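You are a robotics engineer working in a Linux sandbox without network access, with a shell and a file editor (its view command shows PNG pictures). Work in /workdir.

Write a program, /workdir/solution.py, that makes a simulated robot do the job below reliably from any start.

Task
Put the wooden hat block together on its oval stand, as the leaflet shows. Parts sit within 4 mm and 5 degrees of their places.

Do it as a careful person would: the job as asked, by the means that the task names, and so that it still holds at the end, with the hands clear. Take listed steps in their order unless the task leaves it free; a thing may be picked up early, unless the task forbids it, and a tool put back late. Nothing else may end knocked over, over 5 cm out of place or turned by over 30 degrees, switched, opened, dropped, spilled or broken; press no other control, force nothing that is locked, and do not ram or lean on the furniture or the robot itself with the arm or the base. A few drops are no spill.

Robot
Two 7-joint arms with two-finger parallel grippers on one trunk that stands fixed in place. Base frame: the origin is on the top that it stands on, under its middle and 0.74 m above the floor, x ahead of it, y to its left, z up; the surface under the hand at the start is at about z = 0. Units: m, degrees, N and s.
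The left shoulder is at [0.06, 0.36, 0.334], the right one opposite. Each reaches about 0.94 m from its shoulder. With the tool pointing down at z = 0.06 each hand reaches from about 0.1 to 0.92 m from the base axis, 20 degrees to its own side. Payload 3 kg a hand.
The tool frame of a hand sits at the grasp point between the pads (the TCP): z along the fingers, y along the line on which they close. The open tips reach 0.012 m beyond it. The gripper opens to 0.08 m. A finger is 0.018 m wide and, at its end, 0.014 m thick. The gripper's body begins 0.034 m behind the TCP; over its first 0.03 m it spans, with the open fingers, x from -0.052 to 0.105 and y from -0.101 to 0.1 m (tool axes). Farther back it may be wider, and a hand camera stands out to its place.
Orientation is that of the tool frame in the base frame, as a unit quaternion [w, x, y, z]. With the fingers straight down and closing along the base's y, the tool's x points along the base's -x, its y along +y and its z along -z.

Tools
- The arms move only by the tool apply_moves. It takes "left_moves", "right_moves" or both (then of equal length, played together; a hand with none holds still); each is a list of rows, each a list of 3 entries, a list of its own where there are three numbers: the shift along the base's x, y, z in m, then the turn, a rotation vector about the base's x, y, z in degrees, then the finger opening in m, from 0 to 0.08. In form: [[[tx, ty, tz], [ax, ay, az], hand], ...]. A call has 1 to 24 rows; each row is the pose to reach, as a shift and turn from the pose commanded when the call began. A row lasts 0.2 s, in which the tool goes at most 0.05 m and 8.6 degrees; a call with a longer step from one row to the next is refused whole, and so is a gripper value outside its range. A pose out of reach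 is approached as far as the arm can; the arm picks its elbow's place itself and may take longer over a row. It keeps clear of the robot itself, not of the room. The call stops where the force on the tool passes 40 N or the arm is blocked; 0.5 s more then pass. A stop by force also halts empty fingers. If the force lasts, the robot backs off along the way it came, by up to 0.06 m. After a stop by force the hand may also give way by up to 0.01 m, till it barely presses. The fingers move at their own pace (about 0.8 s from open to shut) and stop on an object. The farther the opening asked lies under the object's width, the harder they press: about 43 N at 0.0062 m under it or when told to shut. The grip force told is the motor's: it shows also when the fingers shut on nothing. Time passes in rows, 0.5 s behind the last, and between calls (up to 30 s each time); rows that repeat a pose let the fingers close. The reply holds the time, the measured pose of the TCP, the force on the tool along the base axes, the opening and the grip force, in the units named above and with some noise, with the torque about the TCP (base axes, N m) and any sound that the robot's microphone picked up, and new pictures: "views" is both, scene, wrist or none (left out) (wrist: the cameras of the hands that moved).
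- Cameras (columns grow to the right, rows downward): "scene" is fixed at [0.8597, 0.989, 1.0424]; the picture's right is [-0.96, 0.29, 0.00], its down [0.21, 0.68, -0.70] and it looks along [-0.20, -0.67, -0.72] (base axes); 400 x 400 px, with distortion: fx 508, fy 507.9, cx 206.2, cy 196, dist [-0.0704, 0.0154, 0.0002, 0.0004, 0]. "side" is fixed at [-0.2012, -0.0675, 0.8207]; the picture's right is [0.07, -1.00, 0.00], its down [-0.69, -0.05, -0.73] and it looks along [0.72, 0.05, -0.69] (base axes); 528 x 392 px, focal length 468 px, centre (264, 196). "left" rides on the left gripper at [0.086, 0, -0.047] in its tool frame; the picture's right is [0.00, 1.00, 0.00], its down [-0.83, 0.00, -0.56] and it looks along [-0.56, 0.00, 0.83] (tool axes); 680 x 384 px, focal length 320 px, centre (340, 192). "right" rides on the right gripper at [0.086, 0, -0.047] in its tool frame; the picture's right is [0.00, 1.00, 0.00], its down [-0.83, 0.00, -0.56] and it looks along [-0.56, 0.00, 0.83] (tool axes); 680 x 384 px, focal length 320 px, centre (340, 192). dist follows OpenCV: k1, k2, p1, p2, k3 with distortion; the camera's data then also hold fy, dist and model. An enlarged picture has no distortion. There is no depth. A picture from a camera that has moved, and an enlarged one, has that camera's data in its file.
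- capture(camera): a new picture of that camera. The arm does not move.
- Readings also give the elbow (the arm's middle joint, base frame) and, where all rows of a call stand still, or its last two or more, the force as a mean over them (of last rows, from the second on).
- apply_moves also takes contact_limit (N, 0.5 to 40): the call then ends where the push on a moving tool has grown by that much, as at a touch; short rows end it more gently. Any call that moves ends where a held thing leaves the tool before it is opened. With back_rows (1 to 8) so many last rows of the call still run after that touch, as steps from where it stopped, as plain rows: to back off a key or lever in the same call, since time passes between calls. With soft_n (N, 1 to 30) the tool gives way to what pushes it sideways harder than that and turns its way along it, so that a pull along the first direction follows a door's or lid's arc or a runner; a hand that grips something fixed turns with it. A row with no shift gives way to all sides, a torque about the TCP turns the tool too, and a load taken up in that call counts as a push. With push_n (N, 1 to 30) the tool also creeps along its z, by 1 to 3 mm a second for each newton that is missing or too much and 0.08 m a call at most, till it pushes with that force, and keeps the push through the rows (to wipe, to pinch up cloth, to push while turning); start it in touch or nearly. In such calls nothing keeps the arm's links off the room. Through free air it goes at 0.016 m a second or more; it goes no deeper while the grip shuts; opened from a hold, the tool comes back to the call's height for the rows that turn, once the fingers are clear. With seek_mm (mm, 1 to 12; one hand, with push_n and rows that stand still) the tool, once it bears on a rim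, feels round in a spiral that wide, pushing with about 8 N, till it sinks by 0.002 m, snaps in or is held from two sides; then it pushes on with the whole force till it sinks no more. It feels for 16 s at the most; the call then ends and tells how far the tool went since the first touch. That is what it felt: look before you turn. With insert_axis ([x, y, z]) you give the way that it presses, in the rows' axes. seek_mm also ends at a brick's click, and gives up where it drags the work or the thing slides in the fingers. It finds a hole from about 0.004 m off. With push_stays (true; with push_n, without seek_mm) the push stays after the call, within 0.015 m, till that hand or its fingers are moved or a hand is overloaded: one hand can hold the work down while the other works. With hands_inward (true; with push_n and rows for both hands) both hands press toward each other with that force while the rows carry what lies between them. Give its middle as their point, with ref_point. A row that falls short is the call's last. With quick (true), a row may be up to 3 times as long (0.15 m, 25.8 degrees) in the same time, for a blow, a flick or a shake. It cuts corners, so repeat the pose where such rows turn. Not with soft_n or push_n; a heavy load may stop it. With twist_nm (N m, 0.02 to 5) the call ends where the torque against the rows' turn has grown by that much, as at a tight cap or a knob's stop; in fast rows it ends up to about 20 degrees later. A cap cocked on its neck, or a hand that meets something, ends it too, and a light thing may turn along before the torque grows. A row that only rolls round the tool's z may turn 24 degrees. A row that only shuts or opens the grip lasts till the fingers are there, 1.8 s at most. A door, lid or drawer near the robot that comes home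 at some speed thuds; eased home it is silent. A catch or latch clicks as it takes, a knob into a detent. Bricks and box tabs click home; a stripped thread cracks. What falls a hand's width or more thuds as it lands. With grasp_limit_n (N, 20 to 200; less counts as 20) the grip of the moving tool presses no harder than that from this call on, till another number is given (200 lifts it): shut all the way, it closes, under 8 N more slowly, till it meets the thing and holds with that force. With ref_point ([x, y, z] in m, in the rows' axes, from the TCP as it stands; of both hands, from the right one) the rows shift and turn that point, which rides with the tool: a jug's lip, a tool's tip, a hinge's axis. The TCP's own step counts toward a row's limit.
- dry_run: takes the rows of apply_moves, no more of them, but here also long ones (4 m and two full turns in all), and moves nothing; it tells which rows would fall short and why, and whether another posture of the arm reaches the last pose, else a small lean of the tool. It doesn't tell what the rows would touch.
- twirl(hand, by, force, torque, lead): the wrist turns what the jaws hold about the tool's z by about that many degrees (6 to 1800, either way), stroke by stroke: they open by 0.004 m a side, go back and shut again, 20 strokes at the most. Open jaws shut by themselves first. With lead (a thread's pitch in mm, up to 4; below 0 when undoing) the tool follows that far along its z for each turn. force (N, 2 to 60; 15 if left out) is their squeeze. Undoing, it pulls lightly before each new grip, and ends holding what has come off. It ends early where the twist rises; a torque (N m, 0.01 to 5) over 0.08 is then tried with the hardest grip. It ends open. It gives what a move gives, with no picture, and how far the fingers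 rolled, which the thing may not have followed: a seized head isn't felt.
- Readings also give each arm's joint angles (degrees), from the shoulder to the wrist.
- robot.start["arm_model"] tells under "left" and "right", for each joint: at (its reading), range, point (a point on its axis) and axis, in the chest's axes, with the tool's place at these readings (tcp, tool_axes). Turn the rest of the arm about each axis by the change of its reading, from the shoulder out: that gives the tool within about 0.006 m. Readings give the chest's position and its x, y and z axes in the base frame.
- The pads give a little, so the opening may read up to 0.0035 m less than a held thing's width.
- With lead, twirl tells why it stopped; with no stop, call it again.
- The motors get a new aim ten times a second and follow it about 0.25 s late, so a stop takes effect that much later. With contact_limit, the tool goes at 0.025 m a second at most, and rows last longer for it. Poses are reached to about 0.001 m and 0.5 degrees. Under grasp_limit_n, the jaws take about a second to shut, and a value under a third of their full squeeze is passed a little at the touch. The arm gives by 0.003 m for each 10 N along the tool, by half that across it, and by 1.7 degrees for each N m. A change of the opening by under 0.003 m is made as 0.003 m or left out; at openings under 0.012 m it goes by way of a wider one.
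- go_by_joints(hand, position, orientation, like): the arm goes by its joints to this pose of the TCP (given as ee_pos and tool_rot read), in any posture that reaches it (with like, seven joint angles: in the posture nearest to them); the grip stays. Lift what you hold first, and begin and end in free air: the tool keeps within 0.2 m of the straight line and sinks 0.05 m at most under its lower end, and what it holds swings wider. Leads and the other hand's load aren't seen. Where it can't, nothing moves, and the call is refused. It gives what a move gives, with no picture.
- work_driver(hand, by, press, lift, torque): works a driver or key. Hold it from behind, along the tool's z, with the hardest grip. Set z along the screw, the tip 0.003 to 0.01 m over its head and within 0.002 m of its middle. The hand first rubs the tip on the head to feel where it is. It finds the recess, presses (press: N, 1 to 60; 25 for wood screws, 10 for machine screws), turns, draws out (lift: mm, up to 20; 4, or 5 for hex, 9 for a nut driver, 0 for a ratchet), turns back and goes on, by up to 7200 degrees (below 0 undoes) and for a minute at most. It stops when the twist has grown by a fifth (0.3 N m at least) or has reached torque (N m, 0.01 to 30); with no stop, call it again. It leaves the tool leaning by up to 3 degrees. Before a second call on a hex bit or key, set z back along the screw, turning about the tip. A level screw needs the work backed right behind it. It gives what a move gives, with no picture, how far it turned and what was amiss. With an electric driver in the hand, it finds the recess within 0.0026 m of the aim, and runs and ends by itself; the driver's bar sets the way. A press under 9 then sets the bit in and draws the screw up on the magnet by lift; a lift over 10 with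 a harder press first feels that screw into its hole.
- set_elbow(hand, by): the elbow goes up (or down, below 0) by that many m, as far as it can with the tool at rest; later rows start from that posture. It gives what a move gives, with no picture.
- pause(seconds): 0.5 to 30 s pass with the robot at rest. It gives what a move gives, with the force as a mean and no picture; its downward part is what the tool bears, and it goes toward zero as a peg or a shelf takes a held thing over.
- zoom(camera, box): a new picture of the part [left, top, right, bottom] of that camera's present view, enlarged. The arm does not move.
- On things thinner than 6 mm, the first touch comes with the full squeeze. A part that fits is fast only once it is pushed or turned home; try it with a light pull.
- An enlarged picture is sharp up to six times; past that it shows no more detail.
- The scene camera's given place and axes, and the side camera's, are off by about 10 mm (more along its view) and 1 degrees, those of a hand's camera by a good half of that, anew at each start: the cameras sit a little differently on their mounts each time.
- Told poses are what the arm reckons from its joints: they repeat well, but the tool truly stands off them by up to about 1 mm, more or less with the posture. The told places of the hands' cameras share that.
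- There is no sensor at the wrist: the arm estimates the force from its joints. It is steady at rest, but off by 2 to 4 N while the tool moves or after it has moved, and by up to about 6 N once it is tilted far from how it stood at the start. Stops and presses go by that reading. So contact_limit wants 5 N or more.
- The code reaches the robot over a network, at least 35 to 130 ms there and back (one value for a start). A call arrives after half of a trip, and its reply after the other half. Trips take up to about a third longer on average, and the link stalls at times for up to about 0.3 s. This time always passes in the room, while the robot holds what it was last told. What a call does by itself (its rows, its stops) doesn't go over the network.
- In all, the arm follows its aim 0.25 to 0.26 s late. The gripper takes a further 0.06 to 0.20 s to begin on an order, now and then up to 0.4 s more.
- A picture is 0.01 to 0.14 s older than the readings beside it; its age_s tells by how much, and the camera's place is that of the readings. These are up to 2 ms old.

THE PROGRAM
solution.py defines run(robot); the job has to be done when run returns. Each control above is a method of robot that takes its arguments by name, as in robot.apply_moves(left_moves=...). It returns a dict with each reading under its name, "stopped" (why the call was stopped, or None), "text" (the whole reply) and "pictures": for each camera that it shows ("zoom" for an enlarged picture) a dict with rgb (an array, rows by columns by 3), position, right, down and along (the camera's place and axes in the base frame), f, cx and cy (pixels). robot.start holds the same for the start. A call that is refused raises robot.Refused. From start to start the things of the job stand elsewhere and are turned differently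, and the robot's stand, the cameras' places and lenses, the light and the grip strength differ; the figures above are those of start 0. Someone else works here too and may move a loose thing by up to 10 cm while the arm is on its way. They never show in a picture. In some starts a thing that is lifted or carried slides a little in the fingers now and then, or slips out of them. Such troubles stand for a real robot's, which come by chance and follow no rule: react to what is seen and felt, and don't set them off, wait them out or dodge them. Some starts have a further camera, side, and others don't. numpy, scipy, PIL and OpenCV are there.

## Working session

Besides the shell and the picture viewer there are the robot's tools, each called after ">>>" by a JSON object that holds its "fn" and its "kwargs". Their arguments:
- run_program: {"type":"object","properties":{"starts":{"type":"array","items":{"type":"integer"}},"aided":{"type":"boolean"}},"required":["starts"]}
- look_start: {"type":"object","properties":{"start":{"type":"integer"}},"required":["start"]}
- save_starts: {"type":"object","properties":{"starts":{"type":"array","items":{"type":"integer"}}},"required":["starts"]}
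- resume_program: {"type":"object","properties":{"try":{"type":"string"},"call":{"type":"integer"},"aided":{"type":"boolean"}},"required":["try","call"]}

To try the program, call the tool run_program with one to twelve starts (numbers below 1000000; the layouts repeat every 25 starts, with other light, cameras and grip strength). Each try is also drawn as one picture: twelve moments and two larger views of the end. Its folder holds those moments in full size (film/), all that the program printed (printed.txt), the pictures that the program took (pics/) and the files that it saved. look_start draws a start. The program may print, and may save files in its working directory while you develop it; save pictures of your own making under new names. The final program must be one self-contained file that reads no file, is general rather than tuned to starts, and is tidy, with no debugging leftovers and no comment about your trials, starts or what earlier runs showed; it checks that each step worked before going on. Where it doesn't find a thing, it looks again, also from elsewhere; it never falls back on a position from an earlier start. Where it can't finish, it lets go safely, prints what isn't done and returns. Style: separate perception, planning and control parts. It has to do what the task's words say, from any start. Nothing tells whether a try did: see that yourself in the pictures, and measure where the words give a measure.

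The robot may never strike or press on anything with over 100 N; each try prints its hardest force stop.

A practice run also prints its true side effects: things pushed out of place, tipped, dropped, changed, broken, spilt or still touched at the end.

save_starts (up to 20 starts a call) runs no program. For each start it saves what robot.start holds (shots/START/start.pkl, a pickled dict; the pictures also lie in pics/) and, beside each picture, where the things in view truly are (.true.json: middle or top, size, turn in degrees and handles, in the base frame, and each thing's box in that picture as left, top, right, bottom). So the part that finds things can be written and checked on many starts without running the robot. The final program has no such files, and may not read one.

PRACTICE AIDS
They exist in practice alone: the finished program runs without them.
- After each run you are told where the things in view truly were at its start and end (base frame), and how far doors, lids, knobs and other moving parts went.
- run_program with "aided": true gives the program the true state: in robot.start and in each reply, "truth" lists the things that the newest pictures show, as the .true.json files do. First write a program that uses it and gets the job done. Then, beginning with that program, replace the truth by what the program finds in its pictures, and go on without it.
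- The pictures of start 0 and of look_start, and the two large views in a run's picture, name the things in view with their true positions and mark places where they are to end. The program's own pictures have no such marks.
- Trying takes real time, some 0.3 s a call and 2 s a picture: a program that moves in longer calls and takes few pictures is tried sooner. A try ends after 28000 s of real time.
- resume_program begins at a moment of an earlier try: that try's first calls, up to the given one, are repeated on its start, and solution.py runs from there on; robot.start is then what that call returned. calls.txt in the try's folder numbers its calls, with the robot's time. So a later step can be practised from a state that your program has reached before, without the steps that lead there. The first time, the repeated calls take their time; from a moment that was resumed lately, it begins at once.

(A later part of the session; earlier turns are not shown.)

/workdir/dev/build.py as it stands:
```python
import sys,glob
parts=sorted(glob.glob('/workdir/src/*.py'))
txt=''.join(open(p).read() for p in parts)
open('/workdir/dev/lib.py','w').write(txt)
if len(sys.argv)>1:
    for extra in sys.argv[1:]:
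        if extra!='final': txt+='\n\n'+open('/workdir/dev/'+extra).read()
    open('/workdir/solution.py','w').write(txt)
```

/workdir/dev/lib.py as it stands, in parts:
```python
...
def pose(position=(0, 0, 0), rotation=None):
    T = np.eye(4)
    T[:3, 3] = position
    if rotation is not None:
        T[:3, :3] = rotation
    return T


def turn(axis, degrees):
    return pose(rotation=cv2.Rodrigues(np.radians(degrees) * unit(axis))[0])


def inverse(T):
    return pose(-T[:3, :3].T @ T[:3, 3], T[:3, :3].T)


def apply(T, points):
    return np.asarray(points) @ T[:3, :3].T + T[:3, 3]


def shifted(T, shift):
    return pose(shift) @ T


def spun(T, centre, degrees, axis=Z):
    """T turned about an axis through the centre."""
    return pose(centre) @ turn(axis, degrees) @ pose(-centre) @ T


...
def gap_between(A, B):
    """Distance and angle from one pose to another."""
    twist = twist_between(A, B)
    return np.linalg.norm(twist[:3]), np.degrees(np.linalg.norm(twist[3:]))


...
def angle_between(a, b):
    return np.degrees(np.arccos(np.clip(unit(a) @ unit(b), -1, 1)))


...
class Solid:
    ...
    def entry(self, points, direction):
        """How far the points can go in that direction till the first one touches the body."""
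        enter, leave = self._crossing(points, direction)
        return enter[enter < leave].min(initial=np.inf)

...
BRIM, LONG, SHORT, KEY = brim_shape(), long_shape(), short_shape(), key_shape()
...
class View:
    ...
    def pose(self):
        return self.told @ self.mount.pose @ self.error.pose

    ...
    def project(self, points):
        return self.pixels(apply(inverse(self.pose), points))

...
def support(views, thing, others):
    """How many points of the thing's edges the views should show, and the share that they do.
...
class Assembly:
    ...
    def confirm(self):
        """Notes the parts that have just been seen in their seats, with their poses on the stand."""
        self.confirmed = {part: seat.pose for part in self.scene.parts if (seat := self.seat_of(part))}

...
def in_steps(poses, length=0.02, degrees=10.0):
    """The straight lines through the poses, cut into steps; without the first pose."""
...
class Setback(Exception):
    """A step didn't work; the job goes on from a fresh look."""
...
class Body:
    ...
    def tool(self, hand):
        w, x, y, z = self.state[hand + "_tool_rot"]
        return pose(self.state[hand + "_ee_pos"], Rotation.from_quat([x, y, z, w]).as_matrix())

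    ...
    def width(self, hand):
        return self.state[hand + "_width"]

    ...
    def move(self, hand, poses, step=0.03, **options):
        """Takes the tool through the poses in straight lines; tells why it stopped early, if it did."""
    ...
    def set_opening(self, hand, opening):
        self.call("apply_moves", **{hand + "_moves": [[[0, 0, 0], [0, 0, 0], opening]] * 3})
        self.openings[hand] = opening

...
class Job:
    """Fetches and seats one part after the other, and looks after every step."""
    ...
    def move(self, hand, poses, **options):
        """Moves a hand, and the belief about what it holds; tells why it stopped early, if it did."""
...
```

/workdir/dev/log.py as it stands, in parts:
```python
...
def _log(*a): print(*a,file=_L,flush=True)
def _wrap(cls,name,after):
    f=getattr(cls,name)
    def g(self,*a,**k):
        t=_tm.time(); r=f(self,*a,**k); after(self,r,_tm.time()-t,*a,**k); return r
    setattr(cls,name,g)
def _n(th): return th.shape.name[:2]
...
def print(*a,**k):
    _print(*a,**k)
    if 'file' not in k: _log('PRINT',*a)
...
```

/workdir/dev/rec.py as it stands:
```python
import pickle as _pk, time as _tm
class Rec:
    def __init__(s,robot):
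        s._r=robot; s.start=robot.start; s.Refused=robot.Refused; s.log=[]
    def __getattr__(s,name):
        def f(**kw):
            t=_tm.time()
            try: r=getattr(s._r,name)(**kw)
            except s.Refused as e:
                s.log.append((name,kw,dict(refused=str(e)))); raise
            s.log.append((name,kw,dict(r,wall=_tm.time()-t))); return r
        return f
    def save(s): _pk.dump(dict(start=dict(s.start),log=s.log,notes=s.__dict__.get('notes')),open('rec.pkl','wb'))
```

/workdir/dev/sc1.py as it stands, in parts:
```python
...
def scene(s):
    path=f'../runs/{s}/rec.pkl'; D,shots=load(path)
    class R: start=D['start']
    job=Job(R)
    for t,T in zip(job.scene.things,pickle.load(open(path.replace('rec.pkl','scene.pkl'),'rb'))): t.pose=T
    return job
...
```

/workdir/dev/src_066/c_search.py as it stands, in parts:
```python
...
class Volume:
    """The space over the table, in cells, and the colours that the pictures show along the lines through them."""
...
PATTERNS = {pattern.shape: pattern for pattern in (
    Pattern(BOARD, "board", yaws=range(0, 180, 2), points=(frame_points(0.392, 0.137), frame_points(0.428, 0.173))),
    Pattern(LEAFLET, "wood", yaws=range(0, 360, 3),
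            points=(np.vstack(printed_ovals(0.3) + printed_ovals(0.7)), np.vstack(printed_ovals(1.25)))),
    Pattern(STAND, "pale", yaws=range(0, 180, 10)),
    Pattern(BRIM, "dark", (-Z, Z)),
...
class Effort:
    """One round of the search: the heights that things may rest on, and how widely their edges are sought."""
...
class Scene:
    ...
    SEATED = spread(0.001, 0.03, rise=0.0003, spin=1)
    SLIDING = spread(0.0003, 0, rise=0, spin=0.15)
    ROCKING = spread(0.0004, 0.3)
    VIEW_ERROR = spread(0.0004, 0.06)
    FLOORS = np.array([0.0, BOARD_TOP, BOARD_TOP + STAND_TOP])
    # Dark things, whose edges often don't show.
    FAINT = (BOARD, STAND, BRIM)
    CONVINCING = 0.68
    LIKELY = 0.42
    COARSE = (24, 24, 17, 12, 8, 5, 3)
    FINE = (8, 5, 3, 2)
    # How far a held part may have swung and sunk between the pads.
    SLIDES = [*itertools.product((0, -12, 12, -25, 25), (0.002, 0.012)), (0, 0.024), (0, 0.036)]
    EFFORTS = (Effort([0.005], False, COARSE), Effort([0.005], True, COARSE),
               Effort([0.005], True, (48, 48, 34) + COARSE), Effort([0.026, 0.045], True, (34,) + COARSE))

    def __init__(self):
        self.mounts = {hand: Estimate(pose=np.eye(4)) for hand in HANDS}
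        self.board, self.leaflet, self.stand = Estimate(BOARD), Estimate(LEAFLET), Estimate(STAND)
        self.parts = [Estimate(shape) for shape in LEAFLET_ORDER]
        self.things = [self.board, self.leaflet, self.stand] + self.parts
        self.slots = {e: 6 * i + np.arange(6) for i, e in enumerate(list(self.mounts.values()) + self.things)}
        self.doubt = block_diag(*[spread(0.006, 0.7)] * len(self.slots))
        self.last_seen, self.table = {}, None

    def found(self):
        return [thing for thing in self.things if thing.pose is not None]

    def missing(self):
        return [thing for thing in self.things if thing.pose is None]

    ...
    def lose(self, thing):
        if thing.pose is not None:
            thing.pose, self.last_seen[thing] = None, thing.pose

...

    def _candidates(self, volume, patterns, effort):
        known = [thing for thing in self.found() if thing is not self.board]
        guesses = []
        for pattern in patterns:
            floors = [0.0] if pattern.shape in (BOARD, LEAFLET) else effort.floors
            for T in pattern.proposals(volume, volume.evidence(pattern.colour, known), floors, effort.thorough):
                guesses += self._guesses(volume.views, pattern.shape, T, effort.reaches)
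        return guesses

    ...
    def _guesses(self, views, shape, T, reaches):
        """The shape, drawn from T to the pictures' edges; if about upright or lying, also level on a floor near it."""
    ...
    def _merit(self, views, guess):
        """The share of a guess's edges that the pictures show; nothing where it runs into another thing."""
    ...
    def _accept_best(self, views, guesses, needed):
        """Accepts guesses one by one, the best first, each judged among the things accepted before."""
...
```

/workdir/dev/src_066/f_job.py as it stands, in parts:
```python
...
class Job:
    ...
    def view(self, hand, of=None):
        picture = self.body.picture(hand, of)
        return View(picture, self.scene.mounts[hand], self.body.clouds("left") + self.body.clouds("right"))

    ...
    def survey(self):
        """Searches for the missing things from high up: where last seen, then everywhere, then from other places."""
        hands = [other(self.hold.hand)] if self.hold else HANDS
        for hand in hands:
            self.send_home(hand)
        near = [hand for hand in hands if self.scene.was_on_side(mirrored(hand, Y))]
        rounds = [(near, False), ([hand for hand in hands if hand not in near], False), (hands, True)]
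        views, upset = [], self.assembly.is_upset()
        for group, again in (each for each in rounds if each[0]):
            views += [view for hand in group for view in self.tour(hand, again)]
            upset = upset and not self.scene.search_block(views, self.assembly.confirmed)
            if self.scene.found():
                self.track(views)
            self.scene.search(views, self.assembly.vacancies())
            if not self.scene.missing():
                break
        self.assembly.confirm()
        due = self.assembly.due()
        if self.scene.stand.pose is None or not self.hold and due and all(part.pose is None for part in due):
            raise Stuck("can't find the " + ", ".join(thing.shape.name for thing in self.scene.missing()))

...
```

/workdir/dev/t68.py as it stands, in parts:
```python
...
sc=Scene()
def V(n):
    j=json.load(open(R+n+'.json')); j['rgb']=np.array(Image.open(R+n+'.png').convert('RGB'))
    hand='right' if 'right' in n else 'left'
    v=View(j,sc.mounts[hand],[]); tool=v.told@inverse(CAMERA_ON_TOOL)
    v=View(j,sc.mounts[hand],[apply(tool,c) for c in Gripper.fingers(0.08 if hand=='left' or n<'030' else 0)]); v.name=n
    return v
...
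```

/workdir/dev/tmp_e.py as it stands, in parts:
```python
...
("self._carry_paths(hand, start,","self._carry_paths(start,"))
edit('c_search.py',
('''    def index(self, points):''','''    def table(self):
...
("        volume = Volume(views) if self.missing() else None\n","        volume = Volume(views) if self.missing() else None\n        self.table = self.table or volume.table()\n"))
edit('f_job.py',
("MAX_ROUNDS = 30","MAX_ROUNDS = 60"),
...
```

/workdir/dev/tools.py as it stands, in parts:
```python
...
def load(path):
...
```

View /workdir/v/m.png

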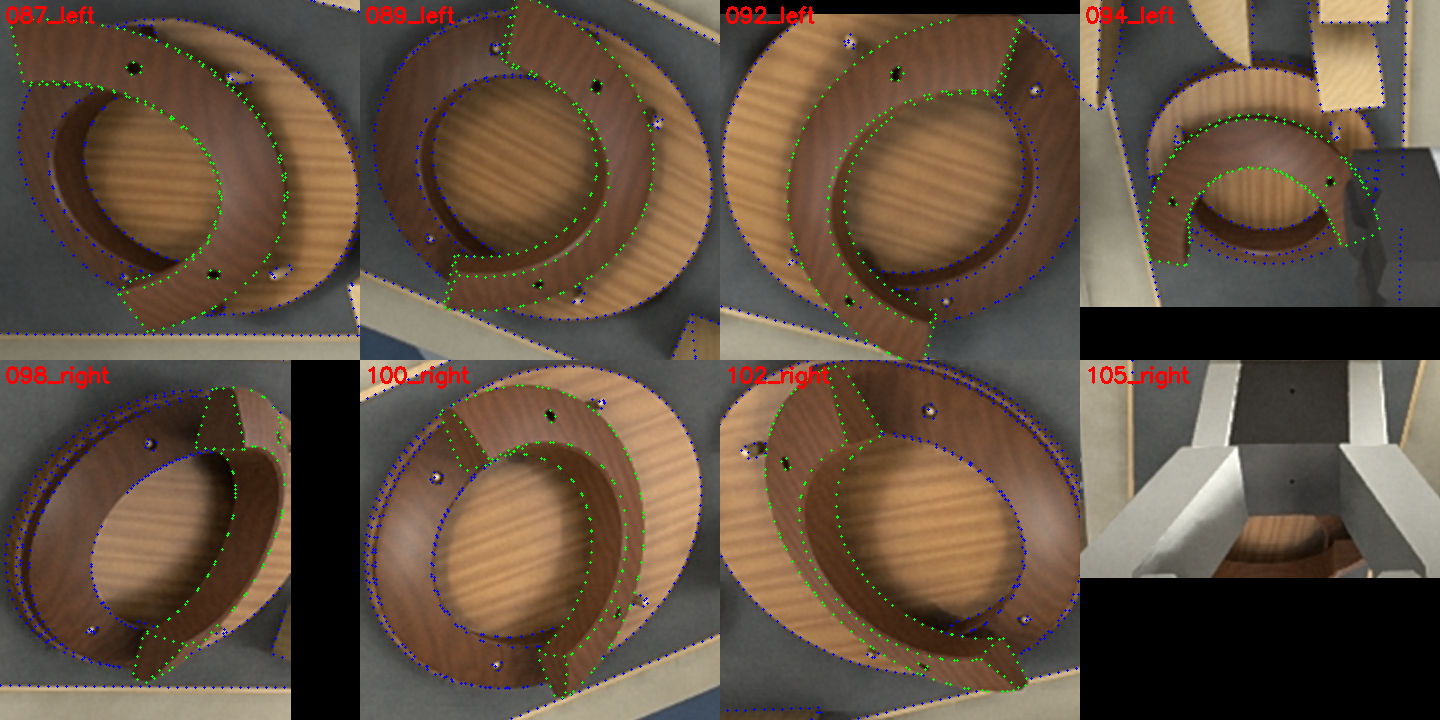

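```bash
cd /workdir; sed -n 1,100p src/a_geometry.py; sed -n 1,135p src/b_models.py
```

```text
"""Puts the wooden hat block together on its stand: two brim halves, two long and two short crown pieces, the key.

Perception fits models of the things to the hand cameras' pictures. Planning chooses hands, grasps and paths among the
things as they were last seen. Control carries that out one step at a time, and looks after each whether it worked.
"""

import heapq
import itertools
from collections import Counter
from dataclasses import dataclass
from functools import cached_property

import cv2
import numpy as np
from scipy.linalg import block_diag
from scipy.ndimage import maximum_filter
from scipy.sparse import csr_matrix
from scipy.sparse.csgraph import dijkstra
from scipy.spatial import ConvexHull, cKDTree
from scipy.spatial.transform import Rotation

# ======================================================================================
# Geometry: poses are 4 x 4 matrices, lengths are in metres and angles in degrees
# ======================================================================================

X, Y, Z = np.eye(3)


def unit(v):
    v = np.asarray(v, float)
    return v / np.maximum(np.linalg.norm(v, axis=-1, keepdims=True), 1e-12)


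def pose(position=(0, 0, 0), rotation=None):
    T = np.eye(4)
    T[:3, 3] = position
    if rotation is not None:
        T[:3, :3] = rotation
    return T


def turn(axis, degrees):
    return pose(rotation=cv2.Rodrigues(np.radians(degrees) * unit(axis))[0])


def inverse(T):
    return pose(-T[:3, :3].T @ T[:3, 3], T[:3, :3].T)


def apply(T, points):
    return np.asarray(points) @ T[:3, :3].T + T[:3, 3]


def shifted(T, shift):
    return pose(shift) @ T


def spun(T, centre, degrees, axis=Z):
    """T turned about an axis through the centre."""
    return pose(centre) @ turn(axis, degrees) @ pose(-centre) @ T


def nudged(T, twist):
    """T shifted by twist[:3] and turned about its own origin by twist[3:] (radians)."""
    return pose(T[:3, 3] + twist[:3], cv2.Rodrigues(np.asarray(twist[3:], float))[0] @ T[:3, :3])


def twist_between(A, B):
    """The twist that nudges A into B."""
    return np.r_[B[:3, 3] - A[:3, 3], Rotation.from_matrix(B[:3, :3] @ A[:3, :3].T).as_rotvec()]


def gap_between(A, B):
    """Distance and angle from one pose to another."""
    twist = twist_between(A, B)
    return np.linalg.norm(twist[:3]), np.degrees(np.linalg.norm(twist[3:]))


def between(A, B, share):
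    return nudged(A, share * twist_between(A, B))


def angle_between(a, b):
    return np.degrees(np.arccos(np.clip(unit(a) @ unit(b), -1, 1)))


def heading(v):
    return np.degrees(np.arctan2(v[1], v[0]))


def box_corners(low, high):
    return np.array(list(itertools.product(*zip(low, high))), float)


def passes_within(eye, points, centre, radius):
    """Which of the lines from the eye to the points come that near to the centre."""
    rays = points - eye
    reach = np.clip(rays @ (centre - eye) / (rays * rays).sum(1), 0, 1)
    return np.linalg.norm(eye + reach[:, None] * rays - centre, axis=1) < radius



# ======================================================================================
# Models: the things of the job and the robot
# ======================================================================================

class Shape:
    """A rigid thing, as convex solids that block and hide, and as edges that can be seen.

    A loft is a stack of closed rings; a mark is a line on a face, with that face's normal.
    """

    def __init__(self, name, lofts, marks=(), rings_per_solid=None, marks_only=False):
        self.name = name
        edges = [] if marks_only else [self._loft_edges(np.array(loft, float)) for loft in lofts]
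        for line, normal in marks:
            edges.append((np.stack([line[:-1], line[1:]], 1), np.tile(normal, (len(line) - 1, 2, 1))))
        self.ends, self.normals = (np.concatenate(column) for column in zip(*edges))
        bend = (self.normals[:, 0] * self.normals[:, 1]).sum(1)
        self.sharp = bend < 0.6
        self.sharp[len(bend) - sum(len(line) - 1 for line, _ in marks):] = True
        self.solids = []
        for loft in lofts:
            step = rings_per_solid or len(loft)
            self.solids += [Solid(np.vstack(loft[i:i + step + 1])) for i in range(0, len(loft) - 1, step)]
        self._measure()

    def _measure(self):
        self.corners = np.vstack([solid.corners for solid in self.solids])
        self.core = np.array([solid.corners.mean(0) for solid in self.solids])
        self.low, self.high = self.corners.min(0), self.corners.max(0)
        self.middle = (self.low + self.high) / 2

    @staticmethod
    def _loft_edges(rings):
        beside = np.roll(rings, -1, 1)
        centres = rings.mean(1, keepdims=True)
        faces = unit(np.cross(beside[1:] - rings[:-1], rings[1:] - beside[:-1]))
        faces *= np.sign((faces * (rings[:-1] - centres[:-1])).sum())
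        caps = unit(np.cross(rings - centres, beside - centres).sum(1, keepdims=True))
        caps *= np.sign((caps[0] * (centres[1] - centres[0])).sum())
        layers = np.concatenate([np.broadcast_to(-caps[:1], rings[:1].shape), faces,
                                 np.broadcast_to(caps[-1:], rings[:1].shape)])
        ends = [np.stack([rings[:-1], rings[1:]], 2), np.stack([rings, beside], 2)]
        normals = [np.stack([faces, np.roll(faces, 1, 1)], 2), np.stack([layers[:-1], layers[1:]], 2)]
        return tuple(np.concatenate([a.reshape(-1, 2, 3) for a in pair]) for pair in (ends, normals))

    def distance(self, points):
        return np.min([solid.distance(points) for solid in self.solids], 0)

    def hides(self, eye, points, grow):
        hidden = np.zeros(len(points), bool)
        if passes_within(eye, points, self.middle, np.linalg.norm(self.high - self.middle)).any():
            for solid in self.solids:
                hidden |= solid.hides(eye, points, grow)
        return hidden

    @cached_property
    def skin(self):
        return thinned(np.vstack([solid.skin(0.01) for solid in self.solids]), 0.008)


class Group(Shape):
    """Shapes that are taken as one, each at its pose."""

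    def __init__(self, members):
        self.ends = np.concatenate([apply(T, shape.ends) for shape, T in members])
        self.normals = np.concatenate([shape.normals @ T[:3, :3].T for shape, T in members])
        self.sharp = np.concatenate([shape.sharp for shape, _ in members])
        self.solids = [Solid(apply(T, solid.corners)) for shape, T in members for solid in shape.solids]
        self._measure()


def arc(a, b, z, angles):
    return np.c_[a * np.cos(angles), b * np.sin(angles), np.full(len(angles), z)]


def oval(a, b, z, count):
    return arc(a, b, z, np.arange(count) * 2 * np.pi / count)


def oblong(a, b, z):
    return np.array([[a, b, z], [-a, b, z], [-a, -b, z], [a, -b, z]])


def closed(ring):
    return np.vstack([ring, ring[:1]])


BOARD_TOP = 0.011
STAND_TOP = 0.0158
PEG = np.array([0.0635, 0.0784, 0.0])
PEG_TOP = 0.0377
BRIM_TOP = 0.030
BRIM_INSIDE = (0.0906, 0.0757)
BRIM_OUTSIDE = (0.1326, 0.1176)
CROWN_TOP = 0.1037
SLOT = (0.036, 0.025)
KNOB_RADIUS = 0.011

# Where each part's origin, the middle of its foot, lies on the stand.
SEATS = {"brim half": np.array([0.066, 0, 0]), "long crown piece": np.array([0, 0.05, 0]),
         "short crown piece": np.array([0.063, 0, 0]), "key piece": np.zeros(3)}


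def crown_levels():
    """Half axes and height of the crown's oval, from its foot up over its shoulder."""
    shoulder = np.linspace(0, np.pi / 2, 8)
    return [(0.0899, 0.0748, 0.0)] + [(0.05 + 0.0399 * c, 0.0361 + 0.0387 * c, CROWN_TOP - 0.0336 * (1 - s))
                                      for c, s in zip(np.cos(shoulder), np.sin(shoulder))]


def long_shape():
    rings = [arc(a, b, z, np.pi / 2 + np.arccos(SLOT[1] / b) * np.linspace(-1, 1, 21)) for a, b, z in crown_levels()]
    return Shape("long crown piece", [np.array(rings) - SEATS["long crown piece"]])


def short_shape():
    rings = [np.vstack([[SLOT[0], -SLOT[1], z], arc(a, b, z, np.arcsin(SLOT[1] / b) * np.linspace(-1, 1, 9)),
                        [SLOT[0], SLOT[1], z]]) for a, b, z in crown_levels()]
    return Shape("short crown piece", [np.array(rings) - SEATS["short crown piece"]])


def key_shape():
    block = [oblong(SLOT[0] - 0.002, SLOT[1] - 0.002, 0), oblong(*SLOT, 0.005), oblong(*SLOT, CROWN_TOP)]
    knob = [oval(r, r, z, 20) for r, z in ((KNOB_RADIUS, 0.111), (KNOB_RADIUS, 0.122), (KNOB_RADIUS - 0.002, 0.124))]
    return Shape("key piece", [block, knob])


def brim_shape():
    (ia, ib), (oa, ob) = BRIM_INSIDE, BRIM_OUTSIDE
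    section = [(ia, ib, 0), (oa, ob, 0.0007), (oa, ob, 0.0116), (ia + 0.002, ib + 0.002, BRIM_TOP), (ia, ib, 0.028)]
    rings = np.stack([arc(*corner, np.linspace(-np.pi / 2, np.pi / 2, 49)) for corner in section], 1)
    holes = []
    for side in (-1, 1):
```

```bash
cd /workdir/dev; export OMP_NUM_THREADS=1 OPENBLAS_NUM_THREADS=1; python - <<'E'
def rep(f,a,b):
    p='/workdir/src/'+f; s=open(p).read(); assert s.count(a)==1,(f,a,s.count(a)); open(p,'w').write(s.replace(a,b))
rep('c_search.py','''    def _candidates(self, volume, patterns, effort):
''','''    def search_heaps(self, views):
        """Seeks the fallen parts that may lean on others by trial and error, from the best guesses so far."""
        for part in self.parts:
            if part.pose is None and part in self.last_seen:
                shape, last = part.shape, self.last_seen[part]
                near = sorted(views, key=lambda view: np.linalg.norm(view.project(last[:3, 3]) - view.centre))[:6]
                best, parents = self._candidates(Volume(views), [PATTERNS[shape]], self.EFFORTS[-1]), [last]
                for count, shift, degrees in self.JOLTS:
                    starts = [self._jolted(shape, parents[i % len(parents)], shift, degrees) for i in range(count)]
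                    best += [guess for T in starts for guess in self._guesses(near, shape, T, self.COARSE)]
                    best = sorted(best, key=lambda guess: -self._merit(near, guess))[:5]
                    parents = [guess.pose for guess in best]
                guesses = [guess for T in parents for guess in self._guesses(views, shape, T, self.FINE)]
                self._accept_best(views, guesses, self.LEANING)

    def _jolted(self, shape, T, shift, degrees):
        """A pose by chance near T, or near T tumbled over, let down till it touches what lies there."""
        centre, axis = apply(T, shape.middle), T[:3, self.chance.integers(3)]
        T = spun(T, centre, self.chance.choice([0, 0, 0, 90, 180, 270]), axis)
        T = spun(T, centre, self.chance.normal(0, degrees), self.chance.normal(size=3))
        T = shifted(T, np.r_[self.chance.normal(0, shift, 2), 0.3])
        points = apply(T, shape.skin)
        falls = [solid.entry(apply(inverse(thing.pose), points), -thing.pose[2, :3])
                 for thing in self.found() for solid in thing.shape.solids]
        return shifted(T, -min(points[:, 2].min(), *falls) * Z)

    def _candidates(self, volume, patterns, effort):
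''')
rep('c_search.py','''    LIKELY = 0.42
''','''    LEANING = 0.52
    LIKELY = 0.42
''')
rep('c_search.py','''Effort([0.026, 0.045], True, (34,) + COARSE))
''','''Effort([0.026, 0.045], True, (34,) + COARSE))
    # The rounds of trial and error: how many poses are tried, and by about what shift and turn they differ.
    JOLTS = ((120, 0.035, 25), (60, 0.02, 30), (40, 0.008, 15))
''')
rep('c_search.py','''        self.last_seen, self.table = {}, None
''','''        self.last_seen, self.table, self.chance = {}, None, np.random.default_rng(0)
''')
rep('f_job.py','''            if not self.scene.missing():
                break
        self.assembly.confirm()
''','''            if not self.scene.missing():
                break
        self.scene.search_heaps(views)
        self.assembly.confirm()
''')
E
python build.py; cat > t70.py <<'E'
from t69 import *
true=pickle.load(open('/tmp/true143.pkl','rb'))
views+=[V(n) for n in '109_left 111_left 114_left 116_left 119_right 122_right 124_right 126_right'.split()]
import t69; t69.views=views
rng=np.random.default_rng(1); part=sc.parts[1]
for k in range(6):
    sc.lose(part); d=np.r_[rng.normal(0,0.03,2),0.02]
    sc.last_seen[part]=pose(true[:3,3]+d)@turn(Z,96+rng.normal(0,10))
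    t=time.time(); sc.search_heaps(views); print(d.round(3),round(time.time()-t),part.pose is not None and (np.round(gap_between(part.pose,true),3),np.round(support(views,part,sc.found()),2)))
E
python t70.py
```

```text
[0.01  0.025 0.02 ] 39 (array([0.   , 0.044]), array([2.024e+03, 6.200e-01]))
[-0.039  0.027  0.02 ] 36 (array([0.   , 0.049]), array([2.028e+03, 6.200e-01]))
[-0.016  0.017  0.02 ] 36 (array([0.   , 0.035]), array([2.025e+03, 6.200e-01]))
[0.009 0.001 0.02 ] 36 (array([0.   , 0.037]), array([2.023e+03, 6.200e-01]))
[-0.022 -0.005  0.02 ] 37 (array([0.   , 0.035]), array([2.024e+03, 6.200e-01]))
[0.018 0.001 0.02 ] 38 (array([0.   , 0.031]), array([2.028e+03, 6.200e-01]))
```

```bash
cd /workdir/dev; export OMP_NUM_THREADS=1 OPENBLAS_NUM_THREADS=1; cat > drop.py <<'E'
import os as _os
_rng=np.random.default_rng(int.from_bytes(_os.urandom(4),'little'))
_drops=Counter(); _P={BRIM:0.5,LONG:0.3,SHORT:0.4,KEY:0.4}
_carry=Job.carry
def _dcarry(self,path):
    hold=self.hold; hand=hold.hand
    if _drops[hold.part]>=1 or sum(_drops.values())>=3 or not self.goal.on_stand or _rng.random()>_P[hold.part.shape]: return _carry(self,path)
    _drops[hold.part]+=1
    steps=in_steps([self.body.tool(hand),*path],0.025,6); k=int(len(steps)*(1-_rng.random()**1.6)); k=min(k,len(steps)-1)
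    if k: _carry(self,steps[:k])
    _log('DROP',_n(hold.part),k,len(steps),hold.part.pose[:3,3].round(3).tolist())
    self.body.openings[hand]=min(hold.planned.width+0.012,0.08)
    rest=(steps[k:]+[steps[-1]]*3)[:3]
    self.body.move(hand,rest); self.body.move(hand,[shifted(self.body.tool(hand),0.04*Z)]); self.body.set_opening(hand,0.0)
    hold.part.pose=rest[-1]@inverse(hold.grasp); self.hold=None; self.scene.lose(hold.part)
    if self.body.width(hand)>0.005: self.body.set_opening(hand,0.08)
    raise Setback('DROPPED '+hold.part.shape.name)
Job.carry=_dcarry
def _sh(s,r,t,v):
    if t>1: _log(f'HEAPS {t:.0f}s missing',[_n(x) for x in s.missing()],[(_n(p),apply(p.pose,p.shape.middle).round(3).tolist(),round(angle_between(p.pose[:3,2],Z)),np.round(support(v,p,s.found()),2).tolist()) for p in s.parts if p.pose is not None and not p.flat])
_wrap(Scene,'search_heaps',_sh)
E
python build.py rec.py log.py drop.py; cat sum.py
```

```text
import sys,glob,re
for f in sorted(glob.glob(f'/workdir/runs/{sys.argv[1]}*/log.txt')):
    L=open(f).read().split('\n'); o=f.split('/')[-2]+' '
    for l in L:
        if l.startswith('PLAN'):
            m=l.split(); o+=' '+(m[2][0].upper()+m[3]+('' if 'seat True' in l else '>park') if len(m)>3 else 'NONE')
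        elif l.startswith('PRINT S'): o+='!'
        elif l.startswith('search'): o+=' S'+l.split('missing')[1].replace("'",'').replace(' ','').replace('[]','')
        elif 'STOP' in l and 'changed by as much' not in l: o+='#'
        elif re.match(r'#\d+ t\d+ . \d+r d\[0.0, 0.0, [1-9]\d+\.\d\].* o0 clNone',l) and ', 12.0]' not in l: o+='^'
        elif l.startswith('wall'): o+=' '+l.split()[1]
    print(o)
```

>>> {"fn": "run_program", "kwargs": {"starts": [0,2,3,4,5,6,9,10]}}

```text
start 0: the program ran to its end; ended at 506 s after 300 calls; force stops 0; side effects: none; picture: runs/067_start0/film.png
truly, at the start (base frame, m): oval block stand middle [0.523, -0.05, 0.03], turned 93.0 degrees; brim half middle [0.534, -0.258, 0.026], turned -87.0 degrees; brim half middle [0.579, -0.423, 0.026], turned -84.0 degrees; long crown piece middle [0.376, 0.165, 0.063], turned 18.0 degrees; long crown piece middle [0.517, 0.262, 0.063], turned 98.0 degrees; short crown piece middle [0.658, 0.154, 0.063], turned 157.0 degrees; short crown piece middle [0.599, 0.229, 0.063], turned 90.0 degrees; key piece middle [0.654, 0.437, 0.025], turned -38.0 degrees; hat board middle [0.523, -0.05, 0.006], turned 93.0 degrees
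truly, at the end (base frame, m): oval block stand middle [0.523, -0.05, 0.03], turned 93.0 degrees; brim half middle [0.527, -0.116, 0.042], turned -87.0 degrees; brim half middle [0.52, 0.017, 0.042], turned 93.0 degrees; long crown piece middle [0.574, -0.046, 0.079], turned -86.0 degrees; long crown piece middle [0.474, -0.052, 0.079], turned 93.0 degrees; short crown piece middle [0.528, -0.113, 0.079], turned -86.0 degrees; short crown piece middle [0.52, 0.015, 0.079], turned 93.0 degrees; key piece middle [0.524, -0.049, 0.089], turned -87.0 degrees
Setback: DROPPED brim half
Setback: DROPPED key piece
The hat block is put together.

start 2: the program ran to its end; ended at 614 s after 365 calls; force stops 0; side effects: none; picture: runs/067_start2/film.png
truly, at the start (base frame, m): oval block stand middle [0.525, 0.03, 0.03], turned 90.0 degrees; brim half middle [0.525, -0.179, 0.026], turned -90.0 degrees; brim half middle [0.572, -0.394, 0.025], turned 111.0 degrees; long crown piece middle [0.394, 0.27, 0.063], turned -115.0 degrees; long crown piece middle [0.51, 0.305, 0.063], turned 88.0 degrees; short crown piece middle [0.674, 0.218, 0.063], turned 156.0 degrees; short crown piece middle [0.615, 0.305, 0.063], turned 87.0 degrees; key piece middle [0.662, 0.407, 0.073], turned -81.0 degrees; hat board middle [0.525, 0.03, 0.006], turned 90.0 degrees
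truly, at the end (base frame, m): oval block stand middle [0.525, 0.03, 0.03], turned 90.0 degrees; brim half middle [0.525, -0.037, 0.042], turned -90.0 degrees; brim half middle [0.525, 0.097, 0.042], turned 90.0 degrees; long crown piece middle [0.576, 0.031, 0.079], turned -89.0 degrees; long crown piece middle [0.474, 0.03, 0.079], turned 90.0 degrees; short crown piece middle [0.525, -0.034, 0.079], turned -89.0 degrees; short crown piece middle [0.525, 0.094, 0.079], turned 90.0 degrees; key piece middle [0.526, 0.031, 0.089], turned -90.0 degrees
Setback: the brim half has moved
Setback: DROPPED long crown piece
Setback: DROPPED short crown piece
Setback: DROPPED short crown piece
The hat block is put together.

start 3: the program ran to its end; ended at 6290 s after 1754 calls; force stops 0; side effects: hat end0 on the floor; picture: runs/067_start3/film.png
truly, at the start (base frame, m): oval block stand middle [0.516, -0.01, 0.03], turned 88.0 degrees; brim half middle [0.508, -0.218, 0.026], turned -92.0 degrees; brim half middle [0.454, -0.389, 0.026], turned -100.0 degrees; long crown piece middle [0.328, 0.109, 0.056], turned 81.0 degrees; long crown piece middle [0.457, 0.283, 0.063], turned 178.0 degrees; short crown piece middle [0.63, 0.176, 0.063], turned -28.0 degrees; short crown piece middle [0.653, 0.278, 0.063], turned 113.0 degrees; key piece middle [0.669, 0.414, 0.07], turned 118.0 degrees; hat board middle [0.516, -0.01, 0.006], turned 88.0 degrees; leaflet middle [0.163, -0.005, 0.133], turned 91.0 degrees
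truly, at the end (base frame, m): oval block stand middle [0.516, -0.011, 0.03], turned 88.0 degrees; brim half middle [0.514, -0.078, 0.042], turned -92.0 degrees; brim half middle [0.52, 0.056, 0.042], turned 88.0 degrees; long crown piece middle [0.467, -0.009, 0.079], turned 87.0 degrees; long crown piece middle [0.568, -0.014, 0.079], turned -93.0 degrees; short crown piece middle [0.812, 0.232, -0.707], turned 15.0 degrees; short crown piece middle [0.521, 0.053, 0.079], turned 87.0 degrees; key piece middle [0.67, 0.414, 0.07], turned 118.0 degrees
Setback: DROPPED long crown piece
Setback: DROPPED short crown piece
Setback: the short crown piece is no longer where it was
Setback: the short crown piece is no longer where it was
Not done: can't find the short crown piece. Not in place: short crown piece, key piece

start 4: the program ran to its end; ended at 489 s after 234 calls; force stops 0; side effects: none; picture: runs/067_start4/film.png
truly, at the start (base frame, m): oval block stand middle [0.531, -0.034, 0.03], turned 89.0 degrees; brim half middle [0.527, -0.243, 0.026], turned -91.0 degrees; brim half middle [0.554, -0.398, 0.026], turned 87.0 degrees; long crown piece middle [0.386, 0.215, 0.063], turned 71.0 degrees; long crown piece middle [0.521, 0.241, 0.063], turned 87.0 degrees; short crown piece middle [0.651, 0.169, 0.063], turned 93.0 degrees; short crown piece middle [0.686, 0.262, 0.063], turned -75.0 degrees; key piece middle [0.622, 0.362, 0.073], turned 14.0 degrees; hat board middle [0.531, -0.034, 0.006], turned 89.0 degrees
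truly, at the end (base frame, m): oval block stand middle [0.531, -0.034, 0.03], turned 89.0 degrees; brim half middle [0.53, -0.101, 0.042], turned -91.0 degrees; brim half middle [0.532, 0.032, 0.042], turned 89.0 degrees; long crown piece middle [0.481, -0.033, 0.079], turned 90.0 degrees; long crown piece middle [0.551, -0.001, 0.101], turned -76.0 degrees; short crown piece middle [0.427, 0.297, 0.063], turned 94.0 degrees; short crown piece middle [0.686, 0.262, 0.063], turned -75.0 degrees; key piece middle [0.622, 0.362, 0.073], turned 14.0 degrees
Setback: DROPPED brim half
Setback: DROPPED brim half
Setback: DROPPED long crown piece
Not done: there is no way to take hold of the long crown piece. Not in place: long crown piece, short crown piece, short crown piece, key piece

start 5: the program ran to its end; ended at 1358 s after 637 calls; force stops 0; side effects: none; picture: runs/067_start5/film.png
truly, at the start (base frame, m): oval block stand middle [0.53, -0.022, 0.03], turned 87.0 degrees; brim half middle [0.52, -0.231, 0.026], turned -93.0 degrees; brim half middle [0.536, -0.408, 0.026], turned -94.0 degrees; long crown piece middle [0.391, 0.217, 0.063], turned -42.0 degrees; long crown piece middle [0.527, 0.253, 0.063], turned 85.0 degrees; short crown piece middle [0.623, 0.164, 0.063], turned 91.0 degrees; short crown piece middle [0.632, 0.248, 0.063], turned 84.0 degrees; key piece middle [0.682, 0.341, 0.073], turned -28.0 degrees; hat board middle [0.53, -0.022, 0.006], turned 87.0 degrees
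truly, at the end (base frame, m): oval block stand middle [0.53, -0.023, 0.03], turned 87.0 degrees; brim half middle [0.527, -0.09, 0.042], turned -93.0 degrees; brim half middle [0.533, 0.044, 0.042], turned 87.0 degrees; long crown piece middle [0.581, -0.025, 0.079], turned -93.0 degrees; long crown piece middle [0.479, -0.02, 0.079], turned 87.0 degrees; short crown piece middle [0.534, 0.041, 0.079], turned 87.0 degrees; short crown piece middle [0.527, -0.086, 0.079], turned -93.0 degrees; key piece middle [0.53, -0.023, 0.089], turned -93.0 degrees
Setback: the brim half slipped out of the fingers
Setback: the brim half slipped out of the fingers
Setback: DROPPED long crown piece
Setback: DROPPED long crown piece
Setback: the long crown piece slipped out of the fingers
Setback: the long crown piece slid in the fingers
Setback: the short crown piece slipped out of the fingers
The hat block is put together.

start 6: the program ran to its end; ended at 591 s after 251 calls; force stops 0; side effects: none; picture: runs/067_start6/film.png
truly, at the start (base frame, m): oval block stand middle [0.48, 0.038, 0.03], turned 91.0 degrees; brim half middle [0.483, -0.171, 0.026], turned -89.0 degrees; brim half middle [0.484, -0.297, 0.026], turned -89.0 degrees; long crown piece middle [0.312, 0.258, 0.062], turned -150.0 degrees; long crown piece middle [0.462, 0.313, 0.063], turned 89.0 degrees; short crown piece middle [0.629, 0.222, 0.063], turned -169.0 degrees; short crown piece middle [0.567, 0.314, 0.063], turned 88.0 degrees; key piece middle [0.561, 0.399, 0.073], turned -179.0 degrees; hat board middle [0.48, 0.038, 0.006], turned 91.0 degrees
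truly, at the end (base frame, m): oval block stand middle [0.543, -0.022, 0.03], turned 91.0 degrees; brim half middle [0.545, -0.089, 0.042], turned -89.0 degrees; brim half middle [0.542, 0.045, 0.042], turned 91.0 degrees; long crown piece middle [0.517, 0.044, 0.108], turned -94.0 degrees; long crown piece middle [0.583, -0.017, 0.08], turned 51.0 degrees; short crown piece middle [0.63, 0.222, 0.063], turned -169.0 degrees; short crown piece middle [0.567, 0.314, 0.063], turned 88.0 degrees; key piece middle [0.561, 0.399, 0.073], turned -179.0 degrees
Setback: DROPPED brim half
Setback: the brim half is no longer where it was
Setback: DROPPED long crown piece
Setback: DROPPED long crown piece
Setback: the stand is no longer where it was
Not done: can't find the stand, brim half, long crown piece. Not in place: brim half, brim half, long crown piece, long crown piece, short crown piece, short crown piece, key piece

start 9: the program ran to its end; ended at 472 s after 244 calls; force stops 0; side effects: none; picture: runs/067_start9/film.png
truly, at the start (base frame, m): oval block stand middle [0.515, 0.08, 0.03], turned 87.0 degrees; brim half middle [0.506, -0.128, 0.026], turned -93.0 degrees; brim half middle [0.454, -0.339, 0.025], turned 134.0 degrees; long crown piece middle [0.401, 0.352, 0.063], turned -123.0 degrees; long crown piece middle [0.512, 0.355, 0.063], turned 85.0 degrees; short crown piece middle [0.662, 0.273, 0.063], turned 66.0 degrees; short crown piece middle [0.617, 0.351, 0.063], turned 84.0 degrees; key piece middle [0.574, 0.573, 0.025], turned 166.0 degrees; hat board middle [0.515, 0.08, 0.006], turned 87.0 degrees; leaflet middle [0.183, 0.045, 0.133], turned 83.0 degrees
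truly, at the end (base frame, m): oval block stand middle [0.515, 0.08, 0.03], turned 87.0 degrees; brim half middle [0.512, 0.013, 0.042], turned -93.0 degrees; brim half middle [0.519, 0.146, 0.042], turned 87.0 degrees; long crown piece middle [0.4, 0.233, 0.063], turned -95.0 degrees; long crown piece middle [0.455, 0.264, 0.074], turned 96.0 degrees; short crown piece middle [0.469, -0.137, 0.063], turned 66.0 degrees; short crown piece middle [0.614, -0.181, 0.063], turned 85.0 degrees; key piece middle [0.569, -0.102, 0.073], turned 16.0 degrees; yellow scrap tray middle [0.48, -0.655, 0.013], turned 90.0 degrees
Setback: DROPPED brim half
Setback: DROPPED long crown piece
Setback: DROPPED long crown piece
Not done: there is no way to take hold of the long crown piece. Not in place: long crown piece, long crown piece, short crown piece, short crown piece, key piece

start 10: the program ran to its end; ended at 7536 s after 2174 calls; force stops 2, the hardest at 40 N; side effects: hat end0 on the floor; picture: runs/067_start10/film.png
truly, at the start (base frame, m): oval block stand middle [0.513, -0.028, 0.03], turned 86.0 degrees; brim half middle [0.5, -0.236, 0.026], turned -94.0 degrees; brim half middle [0.414, -0.419, 0.026], turned 98.0 degrees; long crown piece middle [0.433, 0.29, 0.063], turned -85.0 degrees; long crown piece middle [0.516, 0.247, 0.063], turned 84.0 degrees; short crown piece middle [0.61, 0.156, 0.063], turned 90.0 degrees; short crown piece middle [0.621, 0.24, 0.063], turned 83.0 degrees; key piece middle [0.603, 0.357, 0.073], turned -76.0 degrees; hat board middle [0.513, -0.028, 0.006], turned 86.0 degrees
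truly, at the end (base frame, m): oval block stand middle [0.514, -0.029, 0.03], turned 86.0 degrees; brim half middle [0.51, -0.096, 0.042], turned -94.0 degrees; brim half middle [0.519, 0.037, 0.042], turned 87.0 degrees; long crown piece middle [0.565, -0.032, 0.079], turned -93.0 degrees; long crown piece middle [0.464, -0.027, 0.079], turned 86.0 degrees; short crown piece middle [0.811, 0.058, -0.709], turned 124.0 degrees; short crown piece middle [0.512, -0.094, 0.079], turned -93.0 degrees; key piece middle [0.603, 0.356, 0.073], turned -76.0 degrees
Setback: DROPPED brim half
Setback: the long crown piece slid in the fingers
Setback: the long crown piece slipped out of the fingers
Setback: the long crown piece slid in the fingers
Setback: the long crown piece slipped out of the fingers
Setback: the long crown piece is no longer where it was
Setback: DROPPED long crown piece
Setback: DROPPED short crown piece
Not done: can't find the short crown piece. Not in place: short crown piece, key piece
```

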